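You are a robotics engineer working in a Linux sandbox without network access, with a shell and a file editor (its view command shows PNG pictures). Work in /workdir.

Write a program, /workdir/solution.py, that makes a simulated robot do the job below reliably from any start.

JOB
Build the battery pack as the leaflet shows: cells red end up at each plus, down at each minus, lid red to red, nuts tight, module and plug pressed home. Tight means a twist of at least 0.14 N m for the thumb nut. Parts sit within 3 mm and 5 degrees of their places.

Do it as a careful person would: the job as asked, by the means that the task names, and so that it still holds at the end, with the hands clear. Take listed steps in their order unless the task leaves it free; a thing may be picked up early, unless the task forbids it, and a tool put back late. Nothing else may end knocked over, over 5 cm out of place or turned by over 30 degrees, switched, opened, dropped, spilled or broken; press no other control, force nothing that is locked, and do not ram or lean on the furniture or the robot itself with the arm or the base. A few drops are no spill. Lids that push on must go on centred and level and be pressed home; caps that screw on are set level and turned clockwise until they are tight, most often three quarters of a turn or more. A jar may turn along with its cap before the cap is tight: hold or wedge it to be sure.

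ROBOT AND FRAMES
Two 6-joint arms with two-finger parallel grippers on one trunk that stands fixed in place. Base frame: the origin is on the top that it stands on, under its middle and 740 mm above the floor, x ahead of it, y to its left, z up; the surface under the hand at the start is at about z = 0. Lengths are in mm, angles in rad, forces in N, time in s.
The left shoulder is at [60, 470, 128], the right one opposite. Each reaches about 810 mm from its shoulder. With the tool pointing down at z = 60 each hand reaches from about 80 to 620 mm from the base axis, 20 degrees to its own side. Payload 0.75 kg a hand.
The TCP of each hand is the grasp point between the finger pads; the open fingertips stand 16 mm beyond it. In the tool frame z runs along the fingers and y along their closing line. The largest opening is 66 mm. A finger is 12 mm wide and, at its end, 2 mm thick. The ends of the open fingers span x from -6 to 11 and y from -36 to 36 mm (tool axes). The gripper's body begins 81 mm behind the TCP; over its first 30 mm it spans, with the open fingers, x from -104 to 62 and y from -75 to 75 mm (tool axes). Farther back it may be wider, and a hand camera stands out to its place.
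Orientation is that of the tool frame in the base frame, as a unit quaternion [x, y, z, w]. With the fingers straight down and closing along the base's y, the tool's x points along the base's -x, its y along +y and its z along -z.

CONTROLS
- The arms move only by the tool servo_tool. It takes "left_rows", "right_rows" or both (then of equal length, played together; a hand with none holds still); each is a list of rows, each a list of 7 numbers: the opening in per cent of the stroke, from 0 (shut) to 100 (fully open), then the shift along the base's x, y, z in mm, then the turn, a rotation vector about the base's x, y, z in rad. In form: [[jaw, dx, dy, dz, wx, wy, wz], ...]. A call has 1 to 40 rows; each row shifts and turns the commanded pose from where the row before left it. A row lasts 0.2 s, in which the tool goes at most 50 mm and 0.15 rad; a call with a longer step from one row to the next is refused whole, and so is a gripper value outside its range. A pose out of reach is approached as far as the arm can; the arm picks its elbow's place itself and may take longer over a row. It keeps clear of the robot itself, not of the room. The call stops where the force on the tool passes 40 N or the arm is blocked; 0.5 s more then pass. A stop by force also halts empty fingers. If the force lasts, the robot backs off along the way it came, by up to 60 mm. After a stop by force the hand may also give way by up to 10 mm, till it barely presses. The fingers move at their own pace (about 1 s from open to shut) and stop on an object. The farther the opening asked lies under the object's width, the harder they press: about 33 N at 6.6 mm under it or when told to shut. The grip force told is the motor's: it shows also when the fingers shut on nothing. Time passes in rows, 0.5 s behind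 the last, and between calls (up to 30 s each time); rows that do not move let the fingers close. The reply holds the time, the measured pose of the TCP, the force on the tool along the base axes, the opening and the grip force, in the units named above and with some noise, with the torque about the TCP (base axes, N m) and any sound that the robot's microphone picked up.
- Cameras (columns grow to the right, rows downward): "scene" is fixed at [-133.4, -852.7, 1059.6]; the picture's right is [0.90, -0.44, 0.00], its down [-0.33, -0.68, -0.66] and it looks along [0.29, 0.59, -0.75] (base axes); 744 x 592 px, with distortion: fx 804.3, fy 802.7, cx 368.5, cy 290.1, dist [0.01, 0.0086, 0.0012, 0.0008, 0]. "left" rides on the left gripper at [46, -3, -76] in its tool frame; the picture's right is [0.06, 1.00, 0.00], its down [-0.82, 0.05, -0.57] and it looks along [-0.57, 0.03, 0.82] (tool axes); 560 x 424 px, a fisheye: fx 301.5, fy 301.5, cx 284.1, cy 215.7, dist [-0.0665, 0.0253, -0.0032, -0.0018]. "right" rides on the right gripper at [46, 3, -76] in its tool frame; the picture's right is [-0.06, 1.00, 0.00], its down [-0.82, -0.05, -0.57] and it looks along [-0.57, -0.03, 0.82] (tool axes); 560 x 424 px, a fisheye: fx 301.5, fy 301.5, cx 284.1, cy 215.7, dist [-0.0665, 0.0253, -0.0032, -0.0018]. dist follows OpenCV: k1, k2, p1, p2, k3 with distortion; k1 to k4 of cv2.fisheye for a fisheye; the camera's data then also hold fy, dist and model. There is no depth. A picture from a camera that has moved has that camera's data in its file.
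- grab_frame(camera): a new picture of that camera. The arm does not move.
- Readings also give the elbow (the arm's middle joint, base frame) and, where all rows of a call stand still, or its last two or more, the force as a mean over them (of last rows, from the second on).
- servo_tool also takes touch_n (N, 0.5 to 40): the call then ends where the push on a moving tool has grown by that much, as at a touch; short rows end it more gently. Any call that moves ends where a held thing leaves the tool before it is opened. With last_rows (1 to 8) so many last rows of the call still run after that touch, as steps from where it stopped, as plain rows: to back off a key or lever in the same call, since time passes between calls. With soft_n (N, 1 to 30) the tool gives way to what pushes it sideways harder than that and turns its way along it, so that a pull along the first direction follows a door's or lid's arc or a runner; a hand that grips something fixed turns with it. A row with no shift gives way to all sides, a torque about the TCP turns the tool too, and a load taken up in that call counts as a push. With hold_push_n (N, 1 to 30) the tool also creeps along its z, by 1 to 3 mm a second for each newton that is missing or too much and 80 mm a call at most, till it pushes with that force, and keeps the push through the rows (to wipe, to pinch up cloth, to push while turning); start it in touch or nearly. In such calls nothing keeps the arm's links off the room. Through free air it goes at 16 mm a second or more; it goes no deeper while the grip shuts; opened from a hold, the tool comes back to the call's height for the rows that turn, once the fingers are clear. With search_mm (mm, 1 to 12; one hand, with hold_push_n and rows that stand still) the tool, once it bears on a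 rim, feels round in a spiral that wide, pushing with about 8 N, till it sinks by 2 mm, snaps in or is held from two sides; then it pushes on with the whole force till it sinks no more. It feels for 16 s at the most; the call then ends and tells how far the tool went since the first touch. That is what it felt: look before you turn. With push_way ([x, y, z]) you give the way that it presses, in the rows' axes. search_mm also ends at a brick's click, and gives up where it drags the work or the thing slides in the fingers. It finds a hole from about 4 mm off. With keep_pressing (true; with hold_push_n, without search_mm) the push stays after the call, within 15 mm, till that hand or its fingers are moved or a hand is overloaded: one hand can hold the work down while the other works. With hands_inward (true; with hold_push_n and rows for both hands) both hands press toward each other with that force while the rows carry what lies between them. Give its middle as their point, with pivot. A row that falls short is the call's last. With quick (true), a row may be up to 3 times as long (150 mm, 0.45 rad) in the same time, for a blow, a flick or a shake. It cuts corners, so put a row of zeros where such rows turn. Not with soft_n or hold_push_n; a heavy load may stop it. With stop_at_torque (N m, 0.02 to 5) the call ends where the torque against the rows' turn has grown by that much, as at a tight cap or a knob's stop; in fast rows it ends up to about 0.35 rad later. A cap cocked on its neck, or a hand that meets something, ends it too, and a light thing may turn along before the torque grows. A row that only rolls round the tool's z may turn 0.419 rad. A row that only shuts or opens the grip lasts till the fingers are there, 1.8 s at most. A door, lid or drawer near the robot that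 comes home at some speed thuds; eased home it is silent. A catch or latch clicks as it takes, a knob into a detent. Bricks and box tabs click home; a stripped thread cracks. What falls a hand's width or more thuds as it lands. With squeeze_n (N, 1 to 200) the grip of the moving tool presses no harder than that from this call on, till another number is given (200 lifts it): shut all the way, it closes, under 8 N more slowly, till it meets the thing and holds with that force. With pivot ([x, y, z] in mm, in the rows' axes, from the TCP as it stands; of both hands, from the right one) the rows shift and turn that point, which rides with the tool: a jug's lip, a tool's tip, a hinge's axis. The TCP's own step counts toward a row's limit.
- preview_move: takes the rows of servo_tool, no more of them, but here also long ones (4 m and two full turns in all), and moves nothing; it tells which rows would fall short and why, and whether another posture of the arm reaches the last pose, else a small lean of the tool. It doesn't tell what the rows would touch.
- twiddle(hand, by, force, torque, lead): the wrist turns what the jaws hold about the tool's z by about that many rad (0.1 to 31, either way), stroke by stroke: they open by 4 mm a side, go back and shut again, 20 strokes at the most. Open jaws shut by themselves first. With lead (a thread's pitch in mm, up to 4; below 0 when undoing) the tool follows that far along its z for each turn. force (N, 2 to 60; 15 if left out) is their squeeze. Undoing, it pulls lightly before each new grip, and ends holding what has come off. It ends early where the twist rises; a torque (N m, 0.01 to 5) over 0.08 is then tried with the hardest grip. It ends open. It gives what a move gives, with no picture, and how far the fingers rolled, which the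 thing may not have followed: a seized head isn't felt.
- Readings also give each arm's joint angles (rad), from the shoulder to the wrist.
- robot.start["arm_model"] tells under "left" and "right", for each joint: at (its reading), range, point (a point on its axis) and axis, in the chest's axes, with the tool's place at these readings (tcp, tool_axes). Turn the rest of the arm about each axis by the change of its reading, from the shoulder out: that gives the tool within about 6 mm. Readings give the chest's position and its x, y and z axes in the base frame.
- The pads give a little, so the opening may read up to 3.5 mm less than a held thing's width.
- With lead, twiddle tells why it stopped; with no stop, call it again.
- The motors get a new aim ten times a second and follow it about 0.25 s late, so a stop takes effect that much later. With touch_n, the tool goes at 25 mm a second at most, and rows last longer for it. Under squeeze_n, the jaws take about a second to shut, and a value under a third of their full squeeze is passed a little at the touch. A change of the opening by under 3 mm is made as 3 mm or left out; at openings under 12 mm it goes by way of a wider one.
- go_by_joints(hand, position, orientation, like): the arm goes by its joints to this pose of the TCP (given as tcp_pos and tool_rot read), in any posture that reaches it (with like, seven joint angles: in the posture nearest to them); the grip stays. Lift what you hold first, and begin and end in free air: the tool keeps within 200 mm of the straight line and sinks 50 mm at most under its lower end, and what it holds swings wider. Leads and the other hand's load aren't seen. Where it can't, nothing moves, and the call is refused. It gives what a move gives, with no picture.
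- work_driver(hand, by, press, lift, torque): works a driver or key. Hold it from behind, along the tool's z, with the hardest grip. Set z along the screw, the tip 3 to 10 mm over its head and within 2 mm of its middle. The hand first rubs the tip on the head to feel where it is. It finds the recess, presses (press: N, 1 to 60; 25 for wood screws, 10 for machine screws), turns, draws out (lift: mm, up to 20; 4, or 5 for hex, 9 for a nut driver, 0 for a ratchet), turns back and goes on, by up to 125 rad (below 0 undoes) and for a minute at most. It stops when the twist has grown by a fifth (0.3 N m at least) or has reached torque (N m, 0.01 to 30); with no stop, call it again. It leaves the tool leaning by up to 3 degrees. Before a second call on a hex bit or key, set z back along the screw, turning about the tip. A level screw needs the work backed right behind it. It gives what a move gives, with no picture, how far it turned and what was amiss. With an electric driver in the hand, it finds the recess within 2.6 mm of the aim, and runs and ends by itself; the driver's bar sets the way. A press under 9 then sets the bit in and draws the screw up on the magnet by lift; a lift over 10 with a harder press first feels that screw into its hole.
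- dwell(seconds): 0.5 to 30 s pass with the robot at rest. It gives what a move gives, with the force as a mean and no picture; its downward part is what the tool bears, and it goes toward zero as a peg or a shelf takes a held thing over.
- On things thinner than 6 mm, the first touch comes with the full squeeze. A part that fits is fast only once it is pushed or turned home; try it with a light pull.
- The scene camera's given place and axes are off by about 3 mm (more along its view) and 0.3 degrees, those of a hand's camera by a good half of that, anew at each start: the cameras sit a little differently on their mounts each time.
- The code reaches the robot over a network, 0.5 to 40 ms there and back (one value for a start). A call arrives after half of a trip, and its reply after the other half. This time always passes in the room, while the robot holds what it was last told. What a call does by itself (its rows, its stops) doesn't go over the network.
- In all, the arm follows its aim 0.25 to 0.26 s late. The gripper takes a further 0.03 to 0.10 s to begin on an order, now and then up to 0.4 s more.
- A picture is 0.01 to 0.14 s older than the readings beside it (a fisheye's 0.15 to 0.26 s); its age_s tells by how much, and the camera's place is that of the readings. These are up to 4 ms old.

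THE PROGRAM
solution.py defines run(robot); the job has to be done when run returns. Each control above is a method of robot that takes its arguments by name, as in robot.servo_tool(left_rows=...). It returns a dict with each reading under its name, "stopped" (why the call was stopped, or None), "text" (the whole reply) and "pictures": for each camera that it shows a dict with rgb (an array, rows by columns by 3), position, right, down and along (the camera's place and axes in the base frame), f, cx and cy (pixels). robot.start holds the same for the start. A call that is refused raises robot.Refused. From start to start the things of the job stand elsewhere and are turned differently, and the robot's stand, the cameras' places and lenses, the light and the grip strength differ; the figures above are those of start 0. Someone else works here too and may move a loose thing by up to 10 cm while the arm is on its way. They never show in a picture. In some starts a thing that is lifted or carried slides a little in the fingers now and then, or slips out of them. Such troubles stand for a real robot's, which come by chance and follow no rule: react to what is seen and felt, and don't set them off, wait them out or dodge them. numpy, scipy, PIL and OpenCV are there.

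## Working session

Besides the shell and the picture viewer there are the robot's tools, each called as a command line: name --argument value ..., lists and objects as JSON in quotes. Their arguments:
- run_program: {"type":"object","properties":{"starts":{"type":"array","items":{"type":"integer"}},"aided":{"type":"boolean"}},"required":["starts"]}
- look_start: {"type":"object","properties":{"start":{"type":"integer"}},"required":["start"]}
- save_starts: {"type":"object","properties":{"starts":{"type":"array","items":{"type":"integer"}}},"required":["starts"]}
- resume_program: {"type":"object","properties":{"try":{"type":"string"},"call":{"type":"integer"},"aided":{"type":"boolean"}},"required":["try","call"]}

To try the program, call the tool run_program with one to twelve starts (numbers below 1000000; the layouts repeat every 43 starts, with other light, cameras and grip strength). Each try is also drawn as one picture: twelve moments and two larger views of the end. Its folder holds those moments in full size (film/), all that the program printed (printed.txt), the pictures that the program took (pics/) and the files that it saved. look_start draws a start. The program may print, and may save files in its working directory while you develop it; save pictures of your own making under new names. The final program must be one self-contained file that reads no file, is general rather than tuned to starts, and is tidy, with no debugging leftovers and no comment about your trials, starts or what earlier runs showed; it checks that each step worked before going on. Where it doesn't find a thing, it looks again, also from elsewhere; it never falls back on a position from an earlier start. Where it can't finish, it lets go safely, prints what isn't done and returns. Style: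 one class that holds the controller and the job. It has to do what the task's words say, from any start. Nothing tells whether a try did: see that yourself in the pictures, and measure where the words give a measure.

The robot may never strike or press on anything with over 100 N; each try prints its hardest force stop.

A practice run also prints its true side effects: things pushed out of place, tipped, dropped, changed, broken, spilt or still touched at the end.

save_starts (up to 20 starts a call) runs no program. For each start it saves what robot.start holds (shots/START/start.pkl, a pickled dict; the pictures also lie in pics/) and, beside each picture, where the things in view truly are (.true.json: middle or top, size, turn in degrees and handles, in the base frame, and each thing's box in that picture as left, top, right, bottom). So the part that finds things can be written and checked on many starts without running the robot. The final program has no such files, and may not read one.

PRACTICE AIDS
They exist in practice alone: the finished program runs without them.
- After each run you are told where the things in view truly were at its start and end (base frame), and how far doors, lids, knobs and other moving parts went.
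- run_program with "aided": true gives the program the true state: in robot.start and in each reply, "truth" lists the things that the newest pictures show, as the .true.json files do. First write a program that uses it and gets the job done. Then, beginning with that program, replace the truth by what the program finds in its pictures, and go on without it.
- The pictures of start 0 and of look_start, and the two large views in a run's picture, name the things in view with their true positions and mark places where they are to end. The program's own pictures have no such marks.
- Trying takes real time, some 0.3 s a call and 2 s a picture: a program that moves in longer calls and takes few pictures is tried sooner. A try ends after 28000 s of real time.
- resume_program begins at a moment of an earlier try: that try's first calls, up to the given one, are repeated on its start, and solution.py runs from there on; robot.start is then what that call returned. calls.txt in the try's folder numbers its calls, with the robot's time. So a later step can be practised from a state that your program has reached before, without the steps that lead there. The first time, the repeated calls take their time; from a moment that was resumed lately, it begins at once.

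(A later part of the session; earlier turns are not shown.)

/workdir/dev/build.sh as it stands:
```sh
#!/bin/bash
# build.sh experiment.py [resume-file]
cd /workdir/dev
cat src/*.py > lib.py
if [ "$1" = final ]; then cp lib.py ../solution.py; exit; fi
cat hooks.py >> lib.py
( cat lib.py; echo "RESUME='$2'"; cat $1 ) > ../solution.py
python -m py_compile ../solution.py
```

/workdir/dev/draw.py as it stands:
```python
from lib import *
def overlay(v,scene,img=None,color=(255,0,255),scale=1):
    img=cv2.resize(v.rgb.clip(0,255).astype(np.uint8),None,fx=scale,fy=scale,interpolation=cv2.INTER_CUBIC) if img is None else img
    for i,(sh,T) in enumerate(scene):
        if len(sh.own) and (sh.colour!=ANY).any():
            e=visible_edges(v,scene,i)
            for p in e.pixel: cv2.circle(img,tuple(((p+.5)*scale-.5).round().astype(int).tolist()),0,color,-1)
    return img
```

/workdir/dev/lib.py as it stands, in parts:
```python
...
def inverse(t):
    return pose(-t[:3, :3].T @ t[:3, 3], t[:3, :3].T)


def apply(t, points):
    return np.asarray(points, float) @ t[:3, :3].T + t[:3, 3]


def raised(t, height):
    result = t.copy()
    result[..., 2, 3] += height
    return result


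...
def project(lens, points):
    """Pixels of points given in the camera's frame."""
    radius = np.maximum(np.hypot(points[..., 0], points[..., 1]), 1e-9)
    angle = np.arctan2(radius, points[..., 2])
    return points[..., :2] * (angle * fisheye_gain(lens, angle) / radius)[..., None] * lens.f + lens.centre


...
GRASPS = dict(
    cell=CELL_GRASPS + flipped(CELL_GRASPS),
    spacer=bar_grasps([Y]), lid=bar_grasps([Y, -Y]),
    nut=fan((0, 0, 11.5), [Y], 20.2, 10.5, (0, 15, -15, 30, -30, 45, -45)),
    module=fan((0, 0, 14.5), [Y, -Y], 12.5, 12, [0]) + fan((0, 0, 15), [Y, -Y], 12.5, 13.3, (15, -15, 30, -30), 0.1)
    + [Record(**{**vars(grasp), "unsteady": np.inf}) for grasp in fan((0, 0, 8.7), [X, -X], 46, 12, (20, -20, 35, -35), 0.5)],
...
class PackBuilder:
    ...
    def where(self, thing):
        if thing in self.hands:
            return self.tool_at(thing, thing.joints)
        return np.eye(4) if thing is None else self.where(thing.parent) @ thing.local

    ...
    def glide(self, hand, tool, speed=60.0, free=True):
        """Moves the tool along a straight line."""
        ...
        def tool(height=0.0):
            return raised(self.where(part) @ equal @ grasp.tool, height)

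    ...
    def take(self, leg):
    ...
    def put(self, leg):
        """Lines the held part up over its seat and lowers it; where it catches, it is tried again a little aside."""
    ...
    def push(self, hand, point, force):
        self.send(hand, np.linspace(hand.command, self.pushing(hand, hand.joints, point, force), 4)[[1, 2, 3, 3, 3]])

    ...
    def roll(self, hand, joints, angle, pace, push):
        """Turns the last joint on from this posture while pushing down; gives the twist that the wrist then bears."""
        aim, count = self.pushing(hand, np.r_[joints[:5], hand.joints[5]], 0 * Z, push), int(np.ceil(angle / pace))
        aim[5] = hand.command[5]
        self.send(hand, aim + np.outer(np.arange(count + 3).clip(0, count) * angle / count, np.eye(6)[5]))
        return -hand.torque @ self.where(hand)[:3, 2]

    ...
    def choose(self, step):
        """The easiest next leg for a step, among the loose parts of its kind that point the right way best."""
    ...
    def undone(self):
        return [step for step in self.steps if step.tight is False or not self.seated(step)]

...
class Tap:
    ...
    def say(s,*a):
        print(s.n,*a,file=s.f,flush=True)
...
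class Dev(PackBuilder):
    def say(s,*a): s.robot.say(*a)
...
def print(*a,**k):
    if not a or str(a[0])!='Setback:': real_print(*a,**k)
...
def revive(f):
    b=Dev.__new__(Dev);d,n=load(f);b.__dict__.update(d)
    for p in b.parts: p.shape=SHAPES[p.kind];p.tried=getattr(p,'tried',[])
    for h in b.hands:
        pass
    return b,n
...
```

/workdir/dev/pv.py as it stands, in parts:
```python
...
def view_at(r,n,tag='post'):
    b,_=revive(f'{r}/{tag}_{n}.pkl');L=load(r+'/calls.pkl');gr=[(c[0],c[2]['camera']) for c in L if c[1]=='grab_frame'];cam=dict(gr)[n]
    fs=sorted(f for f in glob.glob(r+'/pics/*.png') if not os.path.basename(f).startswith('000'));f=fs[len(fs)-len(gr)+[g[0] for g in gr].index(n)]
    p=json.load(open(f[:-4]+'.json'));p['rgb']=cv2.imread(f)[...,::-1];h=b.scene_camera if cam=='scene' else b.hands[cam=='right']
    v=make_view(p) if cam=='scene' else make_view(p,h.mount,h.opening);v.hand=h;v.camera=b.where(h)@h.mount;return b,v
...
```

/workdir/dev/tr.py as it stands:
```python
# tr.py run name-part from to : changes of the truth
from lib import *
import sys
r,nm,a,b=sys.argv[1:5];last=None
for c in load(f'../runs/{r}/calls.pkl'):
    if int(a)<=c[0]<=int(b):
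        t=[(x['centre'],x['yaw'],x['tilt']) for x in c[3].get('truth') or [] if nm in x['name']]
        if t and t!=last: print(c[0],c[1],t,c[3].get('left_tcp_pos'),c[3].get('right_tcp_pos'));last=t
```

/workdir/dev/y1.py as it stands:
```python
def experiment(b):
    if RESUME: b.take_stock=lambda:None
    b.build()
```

```bash
cd /workdir/dev; export OMP_NUM_THREADS=1; awk '$1>=255 && $1<=305' ../runs/041_start50/log.txt | cut -c1-220; python tr.py ../runs/041_start50 nut 250 420 | head -70
```

```text
255   nudge [ 0.6 -0.6 -0.3] F [-2. -4.  4.] w 19.1
256   nudge [ 0.6 -0.5 -0.3] F [-0. -5.  1.] w 19.1
257   nudge [ 0.6 -0.5 -0.3] F [ 1. -4.  1.] w 19.1
258   nudge [ 0.6 -0.5  2.2] F [ 1. -1.  9.] w 19.1
260    fit r 0.2mm 0.02deg cr0:0.81 sp8:0.85 li9:0.59 nu10:0.92 nu11:0.88 0.2s
260   seen nu10 0.92 0.89 3010
260   seen cr0 0.81 0.90 7770
260   thread True lower True [0.9 1. ]
261   nudge [ 0.4  0.6 -0.1] F [-0. -4.  1.] w 19.1
264    fit r 0.2mm 0.03deg cr0:0.89 st1:0.99 sp8:0.88 li9:0.58 nu10:0.73 nu11:0.94 pl13:0.86 0.2s
264   seen cr0 0.89 0.92 8225
264   seen nu10 0.73 0.85 1923
264   release nu10 [-0.35 -0.46 -0.39  0.16  0.15  0.  ]
264 == checkpoint tighten thumb nut 1
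268    fit r 0.8mm 0.12deg cr0:0.83 li9:0.60 nu10:0.50 0.2s
268   seen cr0 0.83 0.87 3579
268   seen nu10 0.50 0.69 1840
272    fit r 0.4mm 0.15deg cr0:0.83 li9:0.56 nu10:0.72 0.7s
272   seen cr0 0.83 0.80 6185
272   seen nu10 0.72 0.71 3331
273   nudge [-1.9  0.8 -1. ] F [0. 1. 1.] w 32.1
274   nudge [1.  0.5 4.3] F [-1. -4. -1.] w 32.1
275   nudge [ 0.7 -0.4 -1.7] F [2. 4. 0.] w 32.1
276   nudge [-0.2 -1.1 -1.2] F [-0. -3. -1.] w 32.1
277   set_jaw F [-1. -3. -0.] w 19.1
278   roll 4.98 T 0.07 F [ 0. -0. -2.] w 19.1 [(99.0, -2.0)]
281    fit r 0.4mm 0.05deg cr0:0.83 li9:0.12 nu10:0.20 0.3s
281   seen cr0 0.83 0.75 5849
281   seen nu10 0.20 0.61 3004 hidden [-6. -2. -0.]
282   nudge [1.1 1.2 0.4] F [1. 2. 0.] w 32.1
283   nudge [-0.4 -0.8 -1. ] F [ 1.  1. -0.] w 32.1
284   set_jaw F [1. 4. 0.] w 19.1
285   roll 5.10 T 0.05 F [1. 2. 1.] w 18.9 [(99.0, 61.0)]
286 ! servo_tool ['heard: thud'] None
288    fit r 0.3mm 0.18deg cr0:0.82 sp8:0.64 li9:0.56 nu10:0.03 0.2s
288   seen cr0 0.82 0.79 5643
288   seen nu10 0.03 0.07 3186 NOT [-52. -83. -90.]
288    fit r 0.0mm 0.02deg cr0:0.83 sp8:0.33 li9:0.58 nu10:0.05 0.1s
288   seen nu10 0.05 0.07 3202 NOT [-52. -83. -90.]
288   spot r nu10 False 0.50
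288    fit r 0.1mm 0.06deg cr0:0.81 sp8:0.35 li9:0.62 0.1s
288 SETBACK the nut is not where it was
289 ! go_by_joints [] None
291 ! go_by_joints [] None
291 == checkpoint set on thumb nut 1
294    fit s 0.4mm 0.04deg cr0:0.64 st1:0.98 sp8:0.84 li9:0.42 nu10:0.02 nu11:0.95 mo12:0.42 pl13:0.93 0.2s
294   seen nu10 0.02 0.18 311 NOT [-51. -84. -90.]
294   spot s nu10 True 0.96 [154. -87.   0.] [ 2. -1. -0.]
294    fit s 0.4mm 0.04deg cr0:0.67 st1:0.97 sp8:0.83 li9:0.41 nu10:0.91 nu11:0.93 mo12:0.42 pl13:0.93 0.1s
297    fit r 0.4mm 0.24deg cr0:0.69 st1:0.98 sp8:0.84 li9:0.49 0.2s
297    fit r 0.1mm 0.03deg cr0:0.70 st1:0.98 sp8:0.88 li9:0.48 nu10:0.03 0.2s
297   seen nu10 0.03 0.14 870 NOT [-51. -84. -90.]
297   spot r nu10 True 0.99 [156. -86.   0.] [-0. -2. -0.]
297    fit r 0.2mm 0.04deg cr0:0.70 st1:0.99 sp8:0.88 li9:0.50 nu10:0.93 0.1s
297 == checkpoint set on thumb nut 1
297   choose nu10 left -1.0 0.15 direct
301    fit l 0.9mm 0.23deg nu10:0.42 0.1s
301   seen nu10 0.42 0.73 1323
303    fit l 0.0mm 0.00deg  0.1s
303   seen nu10 0.00 0.04 2090 NOT [ 48. -35.  -0.]
303    fit l 0.0mm 0.00deg  0.0s
303   seen nu10 0.00 0.00 0 hidden [  -2. -118.  -90.]
303   spot l nu10 True 0.87 [ 205. -117.    0.] [ 0. -4. -0.]
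303    fit l 0.1mm 0.02deg nu10:0.70 0.1s
303 SETBACK the nut is not where it was
305 ! go_by_joints [] None
250 servo_tool [([206.0, -6.0, 107.0], -81.0, 8), ([419.0, -108.0, 8.0], -54.0, 0)] [310.0, 470.6, 240.4] [208.8, -2.8, 121.2]
252 servo_tool [([205.0, -5.0, 103.0], -81.0, 8), ([419.0, -108.0, 8.0], -54.0, 0)] [310.0, 470.6, 240.4] [207.7, -2.0, 117.7]
253 servo_tool [([205.0, -5.0, 100.0], -81.0, 8), ([419.0, -108.0, 8.0], -54.0, 0)] [310.0, 470.6, 240.5] [207.7, -1.6, 114.3]
254 servo_tool [([206.0, -6.0, 99.0], -77.0, 2), ([419.0, -108.0, 8.0], -54.0, 0)] [310.0, 470.6, 240.5] [208.7, -2.7, 114.2]
255 servo_tool [([206.0, -6.0, 98.0], -77.0, 0), ([419.0, -108.0, 8.0], -54.0, 0)] [310.0, 470.6, 240.5] [208.9, -2.6, 112.5]
258 servo_tool [([206.0, -6.0, 98.0], -76.0, 0), ([419.0, -108.0, 8.0], -54.0, 0)] [310.0, 470.6, 240.5] [208.9, -2.5, 112.5]
277 servo_tool [([205.0, -7.0, 99.0], -76.0, 0), ([419.0, -108.0, 8.0], -54.0, 0)] [310.0, 470.6, 240.6] [207.3, -5.5, 112.7]
278 servo_tool [([203.0, -7.0, 99.0], -2.0, 1), ([419.0, -108.0, 8.0], -54.0, 0)] [309.9, 470.6, 240.6] [205.8, -6.1, 113.6]
279 servo_tool [([202.0, -7.0, 98.0], -3.0, 6), ([419.0, -108.0, 8.0], -54.0, 0)] [309.9, 470.6, 240.6] [206.1, -5.1, 113.3]
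284 servo_tool [([203.0, -10.0, 98.0], -6.0, 11), ([419.0, -108.0, 8.0], -54.0, 0)] [309.9, 470.6, 240.6] [208.3, -7.0, 111.8]
285 servo_tool [([204.0, -12.0, 99.0], 61.0, 11), ([419.0, -108.0, 8.0], -54.0, 0)] [309.9, 470.6, 240.6] [206.6, -6.5, 112.8]
286 servo_tool [([156.0, -88.0, 8.0], -152.0, 180), ([419.0, -108.0, 8.0], -54.0, 0)] [309.9, 470.6, 240.6] [205.9, -6.9, 113.0]
302 servo_tool [([205.0, -121.0, 8.0], -137.0, 180), ([419.0, -108.0, 8.0], -54.0, 0)] [154.8, -90.7, 41.5] [312.3, -469.5, 236.7]
317 servo_tool [([205.0, -120.0, 8.0], -138.0, 180), ([419.0, -108.0, 8.0], -54.0, 0)] [312.6, 469.8, 235.7] [208.6, -115.3, 19.9]
318 servo_tool [([203.0, -120.0, 47.0], -138.0, 180), ([419.0, -108.0, 8.0], -54.0, 0)] [312.4, 469.9, 235.7] [208.5, -116.4, 59.0]
320 servo_tool [([208.0, -6.0, 134.0], -127.0, 180), ([419.0, -108.0, 8.0], -54.0, 0)] [312.3, 470.0, 235.7] [212.2, -2.5, 146.6]
322 servo_tool [([203.0, -6.0, 111.0], -127.0, 175), ([419.0, -108.0, 8.0], -54.0, 0)] [312.2, 470.0, 235.7] [206.5, -3.2, 124.0]
324 servo_tool [([206.0, -8.0, 109.0], -127.0, 174), ([419.0, -108.0, 8.0], -54.0, 0)] [312.1, 470.0, 235.7] [209.6, -4.5, 122.3]
325 servo_tool [([205.0, -7.0, 107.0], -127.0, 174), ([419.0, -108.0, 8.0], -54.0, 0)] [312.1, 470.0, 235.7] [208.7, -3.5, 120.5]
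326 servo_tool [([204.0, -6.0, 106.0], -127.0, 174), ([419.0, -108.0, 8.0], -54.0, 0)] [312.1, 470.0, 235.7] [207.8, -3.1, 118.7]
327 servo_tool [([205.0, -6.0, 105.0], -127.0, 174), ([419.0, -108.0, 8.0], -54.0, 0)] [312.0, 470.0, 235.7] [207.7, -3.0, 118.2]
328 servo_tool [([205.0, -7.0, 105.0], -127.0, 174), ([419.0, -108.0, 8.0], -54.0, 0)] [312.0, 470.1, 235.8] [207.9, -3.8, 117.7]
329 servo_tool [([205.0, -7.0, 103.0], -127.0, 174), ([419.0, -108.0, 8.0], -54.0, 0)] [312.0, 470.1, 235.8] [208.6, -4.1, 115.4]
330 servo_tool [([205.0, -9.0, 98.0], -127.0, 174), ([419.0, -108.0, 8.0], -54.0, 0)] [312.0, 470.1, 235.8] [208.0, -6.1, 111.0]
332 servo_tool [([204.0, -8.0, 111.0], -127.0, 169), ([419.0, -108.0, 8.0], -54.0, 0)] [311.9, 470.1, 235.8] [207.0, -5.3, 123.8]
334 servo_tool [([204.0, -9.0, 108.0], -127.0, 169), ([419.0, -108.0, 8.0], -54.0, 0)] [311.9, 470.1, 235.8] [206.7, -5.9, 120.9]
335 servo_tool [([205.0, -6.0, 109.0], -127.0, 169), ([419.0, -108.0, 8.0], -54.0, 0)] [311.9, 470.1, 235.9] [207.5, -3.5, 122.1]
337 servo_tool [([205.0, -7.0, 106.0], -127.0, 169), ([419.0, -108.0, 8.0], -54.0, 0)] [311.9, 470.1, 236.0] [207.4, -4.5, 119.6]
338 servo_tool [([205.0, -7.0, 103.0], -127.0, 169), ([419.0, -108.0, 8.0], -54.0, 0)] [311.9, 470.1, 236.0] [207.4, -3.7, 116.4]
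339 servo_tool [([204.0, -9.0, 98.0], -127.0, 169), ([419.0, -108.0, 8.0], -54.0, 0)] [311.9, 470.1, 236.0] [206.9, -6.4, 111.2]
341 servo_tool [([207.0, -7.0, 111.0], -127.0, 168), ([419.0, -108.0, 8.0], -54.0, 0)] [311.9, 470.1, 236.0] [208.8, -4.5, 124.0]
343 servo_tool [([203.0, -8.0, 111.0], -127.0, 167), ([419.0, -108.0, 8.0], -54.0, 0)] [311.9, 470.2, 236.1] [205.7, -5.1, 124.2]
344 servo_tool [([204.0, -8.0, 107.0], -127.0, 167), ([419.0, -108.0, 8.0], -54.0, 0)] [311.9, 470.2, 236.1] [206.2, -5.4, 119.8]
345 servo_tool [([204.0, -8.0, 105.0], -127.0, 167), ([419.0, -108.0, 8.0], -54.0, 0)] [311.9, 470.2, 236.1] [206.3, -5.2, 118.0]
346 servo_tool [([205.0, -7.0, 104.0], -127.0, 166), ([419.0, -108.0, 8.0], -54.0, 0)] [311.8, 470.2, 236.1] [206.4, -4.5, 116.8]
347 servo_tool [([204.0, -9.0, 98.0], -127.0, 167), ([419.0, -108.0, 8.0], -54.0, 0)] [311.8, 470.2, 236.1] [205.6, -6.4, 111.0]
349 servo_tool [([204.0, -7.0, 111.0], -127.0, 168), ([419.0, -108.0, 8.0], -54.0, 0)] [311.8, 470.2, 236.1] [207.1, -4.9, 124.6]
351 servo_tool [([206.0, -7.0, 110.0], -127.0, 167), ([419.0, -108.0, 8.0], -54.0, 0)] [311.8, 470.2, 236.1] [208.5, -3.9, 123.1]
352 servo_tool [([205.0, -8.0, 106.0], -127.0, 167), ([419.0, -108.0, 8.0], -54.0, 0)] [311.8, 470.2, 236.2] [206.7, -5.1, 119.8]
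353 servo_tool [([205.0, -8.0, 105.0], -127.0, 167), ([419.0, -108.0, 8.0], -54.0, 0)] [311.8, 470.2, 236.2] [206.8, -4.8, 118.8]
354 servo_tool [([205.0, -7.0, 104.0], -127.0, 167), ([419.0, -108.0, 8.0], -54.0, 0)] [311.8, 470.2, 236.2] [206.9, -4.2, 117.8]
355 servo_tool [([204.0, -11.0, 98.0], -127.0, 168), ([419.0, -108.0, 8.0], -54.0, 0)] [311.8, 470.2, 236.2] [206.0, -7.6, 111.8]
357 servo_tool [([205.0, -7.0, 115.0], -127.0, 167), ([419.0, -108.0, 8.0], -54.0, 0)] [311.8, 470.2, 236.2] [207.6, -4.3, 128.2]
359 servo_tool [([206.0, -7.0, 111.0], -127.0, 167), ([419.0, -108.0, 8.0], -54.0, 0)] [311.8, 470.2, 236.2] [207.7, -4.2, 124.0]
360 servo_tool [([206.0, -7.0, 107.0], -127.0, 167), ([419.0, -108.0, 8.0], -54.0, 0)] [311.8, 470.2, 236.2] [207.7, -4.0, 120.2]
361 servo_tool [([206.0, -6.0, 103.0], -127.0, 167), ([419.0, -108.0, 8.0], -54.0, 0)] [311.7, 470.2, 236.3] [208.0, -2.9, 116.7]
362 servo_tool [([205.0, -9.0, 96.0], -127.0, 168), ([419.0, -108.0, 8.0], -54.0, 0)] [311.7, 470.2, 236.3] [207.0, -5.6, 109.7]
364 servo_tool [([205.0, -8.0, 112.0], -127.0, 167), ([419.0, -108.0, 8.0], -54.0, 0)] [311.7, 470.2, 236.3] [207.9, -5.6, 125.4]
366 servo_tool [([206.0, -5.0, 109.0], -127.0, 167), ([419.0, -108.0, 8.0], -54.0, 0)] [311.7, 470.2, 236.3] [207.4, -2.5, 122.5]
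367 servo_tool [([205.0, -6.0, 107.0], -127.0, 167), ([419.0, -108.0, 8.0], -54.0, 0)] [311.7, 470.2, 236.3] [207.0, -3.4, 120.7]
368 servo_tool [([204.0, -8.0, 103.0], -127.0, 167), ([419.0, -108.0, 8.0], -54.0, 0)] [311.7, 470.2, 236.3] [206.4, -5.4, 116.8]
369 servo_tool [([205.0, -8.0, 104.0], -127.0, 167), ([419.0, -108.0, 8.0], -54.0, 0)] [311.7, 470.2, 236.3] [207.1, -4.8, 117.7]
370 servo_tool [([205.0, -7.0, 105.0], -127.0, 167), ([419.0, -108.0, 8.0], -54.0, 0)] [311.7, 470.2, 236.3] [207.2, -4.6, 118.1]
371 servo_tool [([205.0, -7.0, 106.0], -127.0, 167), ([419.0, -108.0, 8.0], -54.0, 0)] [311.7, 470.3, 236.3] [207.4, -4.0, 118.9]
372 servo_tool [([206.0, -5.0, 105.0], -127.0, 167), ([419.0, -108.0, 8.0], -54.0, 0)] [311.7, 470.3, 236.3] [207.6, -2.6, 118.0]
373 servo_tool [([205.0, -8.0, 98.0], -127.0, 168), ([419.0, -108.0, 8.0], -54.0, 0)] [311.7, 470.3, 236.3] [206.9, -5.6, 111.5]
375 servo_tool [([204.0, -6.0, 114.0], -127.0, 167), ([419.0, -108.0, 8.0], -54.0, 0)] [311.7, 470.3, 236.4] [206.5, -3.9, 127.6]
377 servo_tool [([205.0, -8.0, 107.0], -128.0, 167), ([419.0, -108.0, 8.0], -54.0, 0)] [311.7, 470.3, 236.4] [207.1, -5.0, 120.7]
378 servo_tool [([206.0, -8.0, 106.0], -128.0, 167), ([419.0, -108.0, 8.0], -54.0, 0)] [311.7, 470.3, 236.4] [208.1, -4.9, 119.7]
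379 servo_tool [([203.0, -8.0, 104.0], -128.0, 167), ([419.0, -108.0, 8.0], -54.0, 0)] [311.7, 470.3, 236.4] [205.4, -5.4, 117.5]
380 servo_tool [([203.0, -8.0, 103.0], -128.0, 168), ([419.0, -108.0, 8.0], -54.0, 0)] [311.7, 470.3, 236.4] [205.4, -5.3, 116.6]
381 servo_tool [([204.0, -8.0, 105.0], -128.0, 168), ([419.0, -108.0, 8.0], -54.0, 0)] [311.7, 470.3, 236.4] [206.0, -4.5, 118.8]
382 servo_tool [([205.0, -6.0, 106.0], -128.0, 167), ([419.0, -108.0, 8.0], -54.0, 0)] [311.7, 470.3, 236.4] [207.5, -3.2, 119.1]
383 servo_tool [([204.0, -8.0, 101.0], -128.0, 168), ([419.0, -108.0, 8.0], -54.0, 0)] [311.7, 470.3, 236.4] [205.9, -5.0, 114.2]
385 go_by_joints [([204.0, -8.0, 100.0], -128.0, 168), ([419.0, -108.0, 8.0], -54.0, 0)] [311.7, 470.3, 236.4] [205.9, -5.1, 113.9]
386 servo_tool [([206.0, -7.0, 93.0], -131.0, 180), ([419.0, -108.0, 8.0], -54.0, 0)] [311.7, 470.3, 236.4] [205.6, -5.1, 113.7]
398 servo_tool [([205.0, -6.0, 93.0], -132.0, 180), ([419.0, -108.0, 8.0], -54.0, 0)] [311.6, 470.3, 236.5] [210.7, -3.5, 113.7]
414 servo_tool [([206.0, -6.0, 93.0], -133.0, 180), ([419.0, -108.0, 8.0], -54.0, 0)] [311.5, 470.3, 237.0] [211.1, -3.4, 114.6]
416 servo_tool [([206.0, -6.0, 93.0], -134.0, 180), ([419.0, -108.0, 8.0], -54.0, 0)] [311.5, 470.3, 237.1] [211.8, -2.7, 114.5]
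```

```bash
cd /workdir/dev; export OMP_NUM_THREADS=1; grep -n "checkpoint\|choose" ../runs/041_start50/log.txt | sed -n 18,30p; grep -h "choose nu" ../runs/04[01]*/log.txt | awk '{print $5,$7}' | sort | uniq -c; ls ../runs/041_start50/pics | sed -n 60,100p; cat ed.py; cat pv.py; cat tr.py
```

```text
274:205 == checkpoint put on the lid
275:205   choose li9 right -1.0 0.90 direct
303:232 == checkpoint set on thumb nut 1
309:235 == checkpoint set on thumb nut 1
315:237 == checkpoint set on thumb nut 1
316:237   choose nu10 right -1.0 0.14 direct
352:264 == checkpoint tighten thumb nut 1
383:291 == checkpoint set on thumb nut 1
393:297 == checkpoint set on thumb nut 1
394:297   choose nu10 left -1.0 0.15 direct
406:306 == checkpoint set on thumb nut 1
412:309 == checkpoint set on thumb nut 1
413:309   choose nu10 right -1.0 0.14 direct
      1 -0.71 direct
      2 -0.87 direct
     17 -0.97 direct
      1 -1.0 [200.
     36 -1.0 direct
121_left.png
125_left.json
125_left.png
128_left.json
128_left.png
133_left.json
133_left.png
136_left.json
136_left.png
138_left.json
138_left.png
143_left.json
143_left.png
148_left.json
148_left.png
151_left.json
151_left.png
154_left.json
154_left.png
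159_left.json
159_left.png
162_left.json
162_left.png
164_left.json
164_left.png
170_left.json
170_left.png
175_left.json
175_left.png
178_left.json
178_left.png
180_left.json
180_left.png
186_left.json
186_left.png
188_left.json
188_left.png
191_left.json
191_left.png
197_left.json
197_left.png
import glob
def sub(f,a,b):
    f=(glob.glob(f'/workdir/dev/src/{f}*') or [f])[0]
    s=open(f).read();assert s.count(a)==1,(f,a,s.count(a));open(f,'w').write(s.replace(a,b))
# pv.py run call... : pictures of these calls with the model drawn in
from draw import *
import json,glob
def view_at(r,n,tag='post'):
    b,_=revive(f'{r}/{tag}_{n}.pkl');L=load(r+'/calls.pkl');gr=[(c[0],c[2]['camera']) for c in L if c[1]=='grab_frame'];cam=dict(gr)[n]
    fs=sorted(f for f in glob.glob(r+'/pics/*.png') if not os.path.basename(f).startswith('000'));f=fs[len(fs)-len(gr)+[g[0] for g in gr].index(n)]
    p=json.load(open(f[:-4]+'.json'));p['rgb']=cv2.imread(f)[...,::-1];h=b.scene_camera if cam=='scene' else b.hands[cam=='right']
    v=make_view(p) if cam=='scene' else make_view(p,h.mount,h.opening);v.hand=h;v.camera=b.where(h)@h.mount;return b,v
if __name__=='__main__':
    T=[]
    for a in sys.argv[1:]:
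        if not a.isdigit(): r='../runs/'+a;continue
        b,v=view_at(r,int(a),'post' if os.path.exists(f'{r}/post_{a}.pkl') else 'pre');img=cv2.resize(overlay(v,b.scene()),(560,424));cv2.putText(img,r[8:]+' '+a,(3,14),0,.5,(255,255,0),1);T.append(img)
    k=min(3,len(T)) if len(T)!=4 else 2;T+=[0*T[0]]*(-len(T)%k)
    cv2.imwrite('m1.png',np.vstack([np.hstack(T[i:i+k]) for i in range(0,len(T),k)])[...,::-1])
# tr.py run name-part from to : changes of the truth
from lib import *
import sys
r,nm,a,b=sys.argv[1:5];last=None
for c in load(f'../runs/{r}/calls.pkl'):
    if int(a)<=c[0]<=int(b):
        t=[(x['centre'],x['yaw'],x['tilt']) for x in c[3].get('truth') or [] if nm in x['name']]
        if t and t!=last: print(c[0],c[1],t,c[3].get('left_tcp_pos'),c[3].get('right_tcp_pos'));last=t
```

```bash
cd /workdir/dev; cat > y6.py <<'EOF'
def experiment(b):
    def nuts(): return [(t['centre'],t['yaw'],t['tilt']) for t in b.robot.truth if ('nut' in t['name'] and t['centre'][2]>50) or 'cradle' in t['name']]
    step=b.undone()[0];leg=b.choose(step);b.take(leg);hand=leg.hand
    for angle in (0.3,0.6,1.2,2.4):
        b.put(leg);b.say('SET',nuts(),hand.joints)
        b.roll(hand,hand.joints,angle,0.3,5);b.say('TURNED',angle,nuts())
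        for force in (0,-3,-6,-9):
            b.push(hand,0*Z,force);b.say('PULL',force,nuts(),hand.force)
        t=[t for t in b.robot.truth if 'nut' in t['name'] and t['centre'][2]>50][0]
        c=[t for t in b.robot.truth if 'cradle' in t['name']][0]
        b.push(hand,0*Z,0)
        if c['centre'][2]>46 or t['centre'][2]<100: b.say('FAST');break
        b.glide(hand,raised(b.where(hand),25))
EOF
./build.sh y6.py /workdir/runs/041_start50/ck_237.pkl
```

```text
(no output)
```

resume_program --try "041_start50" --call 237 --aided true

```text
start 50: the program ran to its end; ended at 555 s after 83 calls; force stops 0; side effects: pack nut is still touched; picture: runs/042_start50/film.png
truly, at the start (base frame, mm): cell cradle middle [241.0, 64.0, 45.0], turned 63.0 degrees; teal cell middle [331.0, 300.0, 9.0], turned 168.0 degrees; teal cell middle [221.0, 322.0, 38.0], turned -44.0 degrees; teal cell middle [216.0, 246.0, 38.0], turned 6.0 degrees; teal cell middle [219.0, 284.0, 38.0], turned 56.0 degrees; teal cell middle [261.0, 319.0, 38.0], turned 106.0 degrees; teal cell middle [256.0, 243.0, 38.0], turned 156.0 degrees; yellow cell spacer middle [120.0, -54.0, 6.0], turned 92.0 degrees; contact lid middle [223.0, -165.0, 10.0], turned -108.0 degrees; thumb nut middle [344.0, -61.0, 8.0], turned -90.0 degrees; thumb nut middle [419.0, -108.0, 8.0], turned -54.0 degrees; blue protection module middle [287.0, 465.0, 9.0], turned -44.0 degrees; orange link plug middle [427.0, -158.0, 6.0], turned -31.0 degrees; battery pack leaflet middle [495.0, 144.0, 133.0], turned -86.0 degrees; cell stand middle [239.0, 283.0, 10.0], turned -94.0 degrees
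truly, at the end (base frame, mm): cell cradle middle [234.0, 50.0, 47.0], turned 63.0 degrees; teal cell middle [249.0, 80.0, 44.0], turned 154.0 degrees; teal cell middle [259.0, 99.0, 44.0], turned -127.0 degrees; teal cell middle [229.0, 40.0, 45.0], turned 29.0 degrees; teal cell middle [239.0, 60.0, 44.0], turned 32.0 degrees; teal cell middle [209.0, 1.0, 45.0], turned -12.0 degrees; teal cell middle [219.0, 21.0, 45.0], turned 89.0 degrees; yellow cell spacer middle [234.0, 50.0, 71.0], turned 64.0 degrees; contact lid middle [235.0, 51.0, 86.0], turned 64.0 degrees; thumb nut middle [200.0, -20.0, 100.0], turned -104.0 degrees; thumb nut middle [419.0, -108.0, 8.0], turned -54.0 degrees; blue protection module middle [287.0, 465.0, 9.0], turned -44.0 degrees; orange link plug middle [427.0, -158.0, 6.0], turned -31.0 degrees; cell stand middle [238.0, 283.0, 10.0], turned -94.0 degrees; battery pack leaflet middle [495.0, 144.0, 133.0], turned -86.0 degrees
0 setbacks; real 89 s
```

```bash
cd /workdir/dev; grep -n "SET\|TURNED\|PULL\|FAST\|thread" ../runs/042_start50/log.txt | cut -c1-200
```

```text
29:258   thread True lower True [0.9 1.3]
30:258 SET [([241.0, 64.0, 45.0], 63.0, 0), ([206.0, -6.0, 98.0], -76.0, 0)] [ 1.29  0.41  1.4  -0.08  1.22  0.11]
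32:259 TURNED 0.3 [([241.0, 64.0, 45.0], 63.0, 0), ([206.0, -6.0, 98.0], -92.0, 0)]
34:260 PULL 0 [([241.0, 64.0, 45.0], 63.0, 0), ([206.0, -6.0, 98.0], -92.0, 0)] [-0.7 -2.8 -3.1]
35:261 PULL -3 [([241.0, 64.0, 45.0], 63.0, 0), ([206.0, -6.0, 98.0], -91.0, 0)] [-0.1 -1.1 -4.5]
36:262 PULL -6 [([241.0, 64.0, 46.0], 63.0, 0), ([206.0, -6.0, 98.0], -91.0, 0)] [-0.8 -0.3 -6. ]
37:263 PULL -9 [([242.0, 65.0, 46.0], 63.0, 1), ([206.0, -5.0, 100.0], -91.0, 1)] [-1.2 -2.7 -6.8]
57:277   thread False  [1.1 4.8]
71:289   thread False  [1.4 4.6]
84:300   thread False  [0.7 2.4]
93:307   thread False  [5.4 0.9]
102:314   thread True lower True [0.6 0.2]
103:314 SET [([234.0, 49.0, 45.0], 64.0, 0), ([199.0, -22.0, 98.0], -71.0, 0)] [ 1.3   0.27  1.62 -0.11  0.99  0.11]
105:315 TURNED 0.6 [([234.0, 49.0, 45.0], 64.0, 0), ([199.0, -22.0, 98.0], -104.0, 0)]
107:316 PULL 0 [([234.0, 49.0, 45.0], 64.0, 0), ([199.0, -22.0, 98.0], -104.0, 0)] [ 1.8  3.3 -2.2]
108:317 PULL -3 [([234.0, 49.0, 45.0], 64.0, 0), ([200.0, -22.0, 98.0], -104.0, 0)] [ 0.5  2.5 -3.7]
109:318 PULL -6 [([234.0, 49.0, 46.0], 64.0, 0), ([200.0, -21.0, 98.0], -104.0, 0)] [ 0.2 -3.2 -6.6]
110:319 PULL -9 [([234.0, 50.0, 47.0], 63.0, 1), ([200.0, -20.0, 100.0], -104.0, 1)] [ 1.2  0.3 -8.5]
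112:320 FAST
```

```bash
cd /workdir/dev; export OMP_NUM_THREADS=1; ./build.sh y1.py; cat > n5.py <<'EOF'
from lib import *
import glob,re
for g in GRASPS['nut']:
    if g.tool[2,2]>-0.99: g.unsteady=np.inf
for d in sorted(glob.glob('../runs/04[01]*')):
    for l in open(d+'/log.txt'):
        if 'choose nu' in l and ' -1.0 ' not in l:
            n=int(l.split()[0]);b,_=revive(f'{d}/ck_{n}.pkl');st=b.undone()[0]
            try:
                leg=PackBuilder.choose(b,st);print(d[8:],l.strip(),'->',leg.hand.name,leg.grasp.tool[2,2].round(2),'%.2f'%leg.cost,leg.seat is st.seat,b.where(leg.part)[:3,3],(b.where(st.seat.parent)@st.seat.local)[:3,3])
            except Exception as e: print(d,l,e)
EOF
python n5.py
```

```text
040_start51 296   choose nu10 right -0.97 0.22 direct -> right -1.0 1.68 False [ 357.59 -231.74    0.  ] [295.34  74.87  90.39]
040_start55 244   choose nu11 right -0.97 0.24 direct -> right -1.0 0.38 True [ 325.73 -103.73    0.  ] [263.37  52.3   90.35]
040_start61 363   choose nu10 left -0.97 0.32 direct -> left -1.0 0.32 True [327.51 -44.76   0.02] [143.69 133.89  90.31]
040_start62 357   choose nu11 left -0.97 0.26 direct -> left -1.0 0.26 True [324.27  17.19  -0.02] [95.96 54.64 90.38]
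040_start67 333   choose nu10 right -0.97 0.25 direct -> right -1.0 1.70 False [ 350.11 -185.28   -0.  ] [278.4   65.68  90.36]
040_start71 416   choose nu10 right -0.87 0.53 direct -> right -1.0 1.74 False [421.99 -83.39   0.  ] [260.43 110.07  90.18]
040_start80 388   choose nu11 right -0.97 0.24 direct -> right -0.97 1.79 False [ 427.12 -139.16   -0.01] [226.48  72.26  90.19]
040_start80 443   choose nu11 right -0.97 0.14 direct -> right -0.97 0.14 True [ 303.28 -465.59  216.68] [218.03  69.32  90.29]
040_start82 397   choose nu10 left -0.97 0.21 direct -> right -1.0 1.65 False [398.34 -45.15   0.  ] [216.72 124.38  90.44]
041_start45 265   choose nu11 right -0.97 0.23 direct -> right -1.0 1.68 False [ 283.84 -217.93   -0.  ] [370.11  28.68  90.37]
041_start45 430   choose nu10 left -0.71 0.99 direct -> right -1.0 1.65 False [ 283.74 -218.33   -0.  ] [372.97 185.57  90.28]
041_start46 441   choose nu11 left -0.97 0.26 direct -> left -1.0 0.31 True [285.85  80.46  -0.01] [108.81 -22.61  90.33]
041_start46 451   choose nu11 left -0.97 0.26 direct -> left -1.0 0.27 True [285.61  81.95   0.  ] [108.88 -22.82  90.34]
041_start46 460   choose nu11 left -0.97 0.28 direct -> left -1.0 0.30 True [285.37  81.79   0.  ] [108.81 -22.93  90.34]
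041_start47 287   choose nu11 right -0.97 0.41 direct -> right -1.0 1.71 False [ 343.88 -223.03   -0.  ] [249.43 109.61  90.21]
041_start48 554   choose nu11 right -0.97 0.23 direct -> right -1.0 0.38 True [ 406.28 -135.18   -0.02] [283.9   39.84  90.34]
041_start52 295   choose nu11 right -0.97 0.24 direct -> right -1.0 1.72 False [ 274.72 -242.06   -0.  ] [184.24  89.15  90.17]
041_start53 246   choose nu10 left -0.87 0.50 direct -> right -1.0 1.66 False [ 320.99 -119.53   -0.  ] [393.73 409.62  90.23]
041_start56 255   choose nu11 left -0.97 0.26 direct -> left -1.0 0.39 True [311.95 -53.52   0.  ] [207.51 127.55  90.16]
041_start57 282   choose nu11 right -0.97 0.23 direct -> right -1.0 1.68 False [ 321.29 -198.18   -0.  ] [221.09  86.74  90.2 ]
```

```bash
cd /workdir/dev; export OMP_NUM_THREADS=1; grep -n "seen nu11\|spot . nu11" ../runs/041_start46/log.txt | awk -F: '{print $2}' | awk '$1>=314 && $1<475' | cut -c1-100 | head -30;  grep "seen nu10\|spot . nu10" ../runs/041_start50/log.txt | awk '$1>=294 && $1<322' | cut -c1-100; cat draw.py
```

```text
314   seen nu11 0.10 0.21 1386 NOT [ 20.  79. -88.]
314   seen nu11 0.07 0.21 1387 NOT [ 20.  79. -88.]
314   spot r nu11 True 0.93 [286.  81.   0.] [-2.  3.  2.]
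320   seen nu11 0.12 0.13 684 NOT [ 20.  79. -88.]
320   spot l nu11 True 0.91 [286.  82.   0.] [-2.  2.  2.]
445   seen nu11 0.20 0.64 1473 NOT [-2.  4.  2.]
445   seen nu11 0.00 0.00 0 hidden [153.  34.  -5.]
445   spot l nu11 True 0.93 [287.  83.   0.] [-3.  1.  2.]
451   seen nu11 0.00 0.00 0 hidden [153.  34.  -5.]
451   spot l nu11 True 0.94 [286.  82.   0.] [-2.  2.  2.]
454   seen nu11 0.23 0.68 1558 NOT [-2.  2.  2.]
454   seen nu11 0.00 0.00 0 hidden [153.  34.  -5.]
454   spot l nu11 True 0.94 [288.  82.   0.] [-4.  2.  2.]
460   seen nu11 0.00 0.00 0 hidden [153.  34.  -5.]
460   spot l nu11 True 0.93 [286.  82.   0.] [-2.  2.  2.]
463   seen nu11 0.33 0.71 1369
465   seen nu11 0.38 0.70 2014
470   seen nu11 0.41 0.69 3052
470   seen nu11 0.40 0.69 3036
473   seen nu11 0.44 0.66 2997
294   seen nu10 0.02 0.18 311 NOT [-51. -84. -90.]
294   spot s nu10 True 0.96 [154. -87.   0.] [ 2. -1. -0.]
297   seen nu10 0.03 0.14 870 NOT [-51. -84. -90.]
297   spot r nu10 True 0.99 [156. -86.   0.] [-0. -2. -0.]
301   seen nu10 0.42 0.73 1323
303   seen nu10 0.00 0.04 2090 NOT [ 48. -35.  -0.]
303   seen nu10 0.00 0.00 0 hidden [  -2. -118.  -90.]
303   spot l nu10 True 0.87 [ 205. -117.    0.] [ 0. -4. -0.]
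309   seen nu10 0.07 0.11 93 hidden [  -2. -118.  -90.]
309   spot r nu10 True 0.99 [ 206. -120.    0.] [-1. -1. -0.]
312   seen nu10 0.71 0.81 1415
314   seen nu10 0.57 0.79 2160
319   seen nu10 0.61 0.59 2946
321   seen nu10 0.43 0.60 2923
321   seen nu10 0.37 0.60 2910
321   seen nu10 0.51 0.60 2829
from lib import *
def overlay(v,scene,img=None,color=(255,0,255),scale=1):
    img=cv2.resize(v.rgb.clip(0,255).astype(np.uint8),None,fx=scale,fy=scale,interpolation=cv2.INTER_CUBIC) if img is None else img
    for i,(sh,T) in enumerate(scene):
        if len(sh.own) and (sh.colour!=ANY).any():
            e=visible_edges(v,scene,i)
            for p in e.pixel: cv2.circle(img,tuple(((p+.5)*scale-.5).round().astype(int).tolist()),0,color,-1)
    return img
```

```bash
cd /workdir/dev; export OMP_NUM_THREADS=1; cat > crop.py <<'EOF'
# crop.py run:call:kind-index ... : enlarged crops round the true place of a part
from pv import *
T=[]
for a in sys.argv[1:]:
    r,n,i=a.split(':');r='../runs/'+r;b,v=view_at(r,int(n));p=b.parts[int(i)]
    c=project(v.lens,apply(inverse(v.camera),apply(b.where(p),p.shape.middle)))
    img=cv2.getRectSubPix(v.rgb.clip(0,255).astype(np.uint8),(100,100),tuple(c.tolist()));img=cv2.resize(img,(300,300),interpolation=cv2.INTER_CUBIC);cv2.putText(img,a[4:],(3,14),0,.5,(255,255,0),1);T.append(img)
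k=min(4,len(T));T+=[0*T[0]]*(-len(T)%k)
cv2.imwrite('m1.png',np.vstack([np.hstack(T[i:i+k]) for i in range(0,len(T),k)])[...,::-1])
EOF
python crop.py 041_start46:320:11 041_start46:451:11 041_start46:463:11 041_start46:465:11 041_start50:297:10 041_start50:309:10 041_start50:312:10 041_start50:314:10 041_start50:237:10 041_start50:240:10 041_start50:242:10 041_start46:292:11
```

```text
(no output)
```

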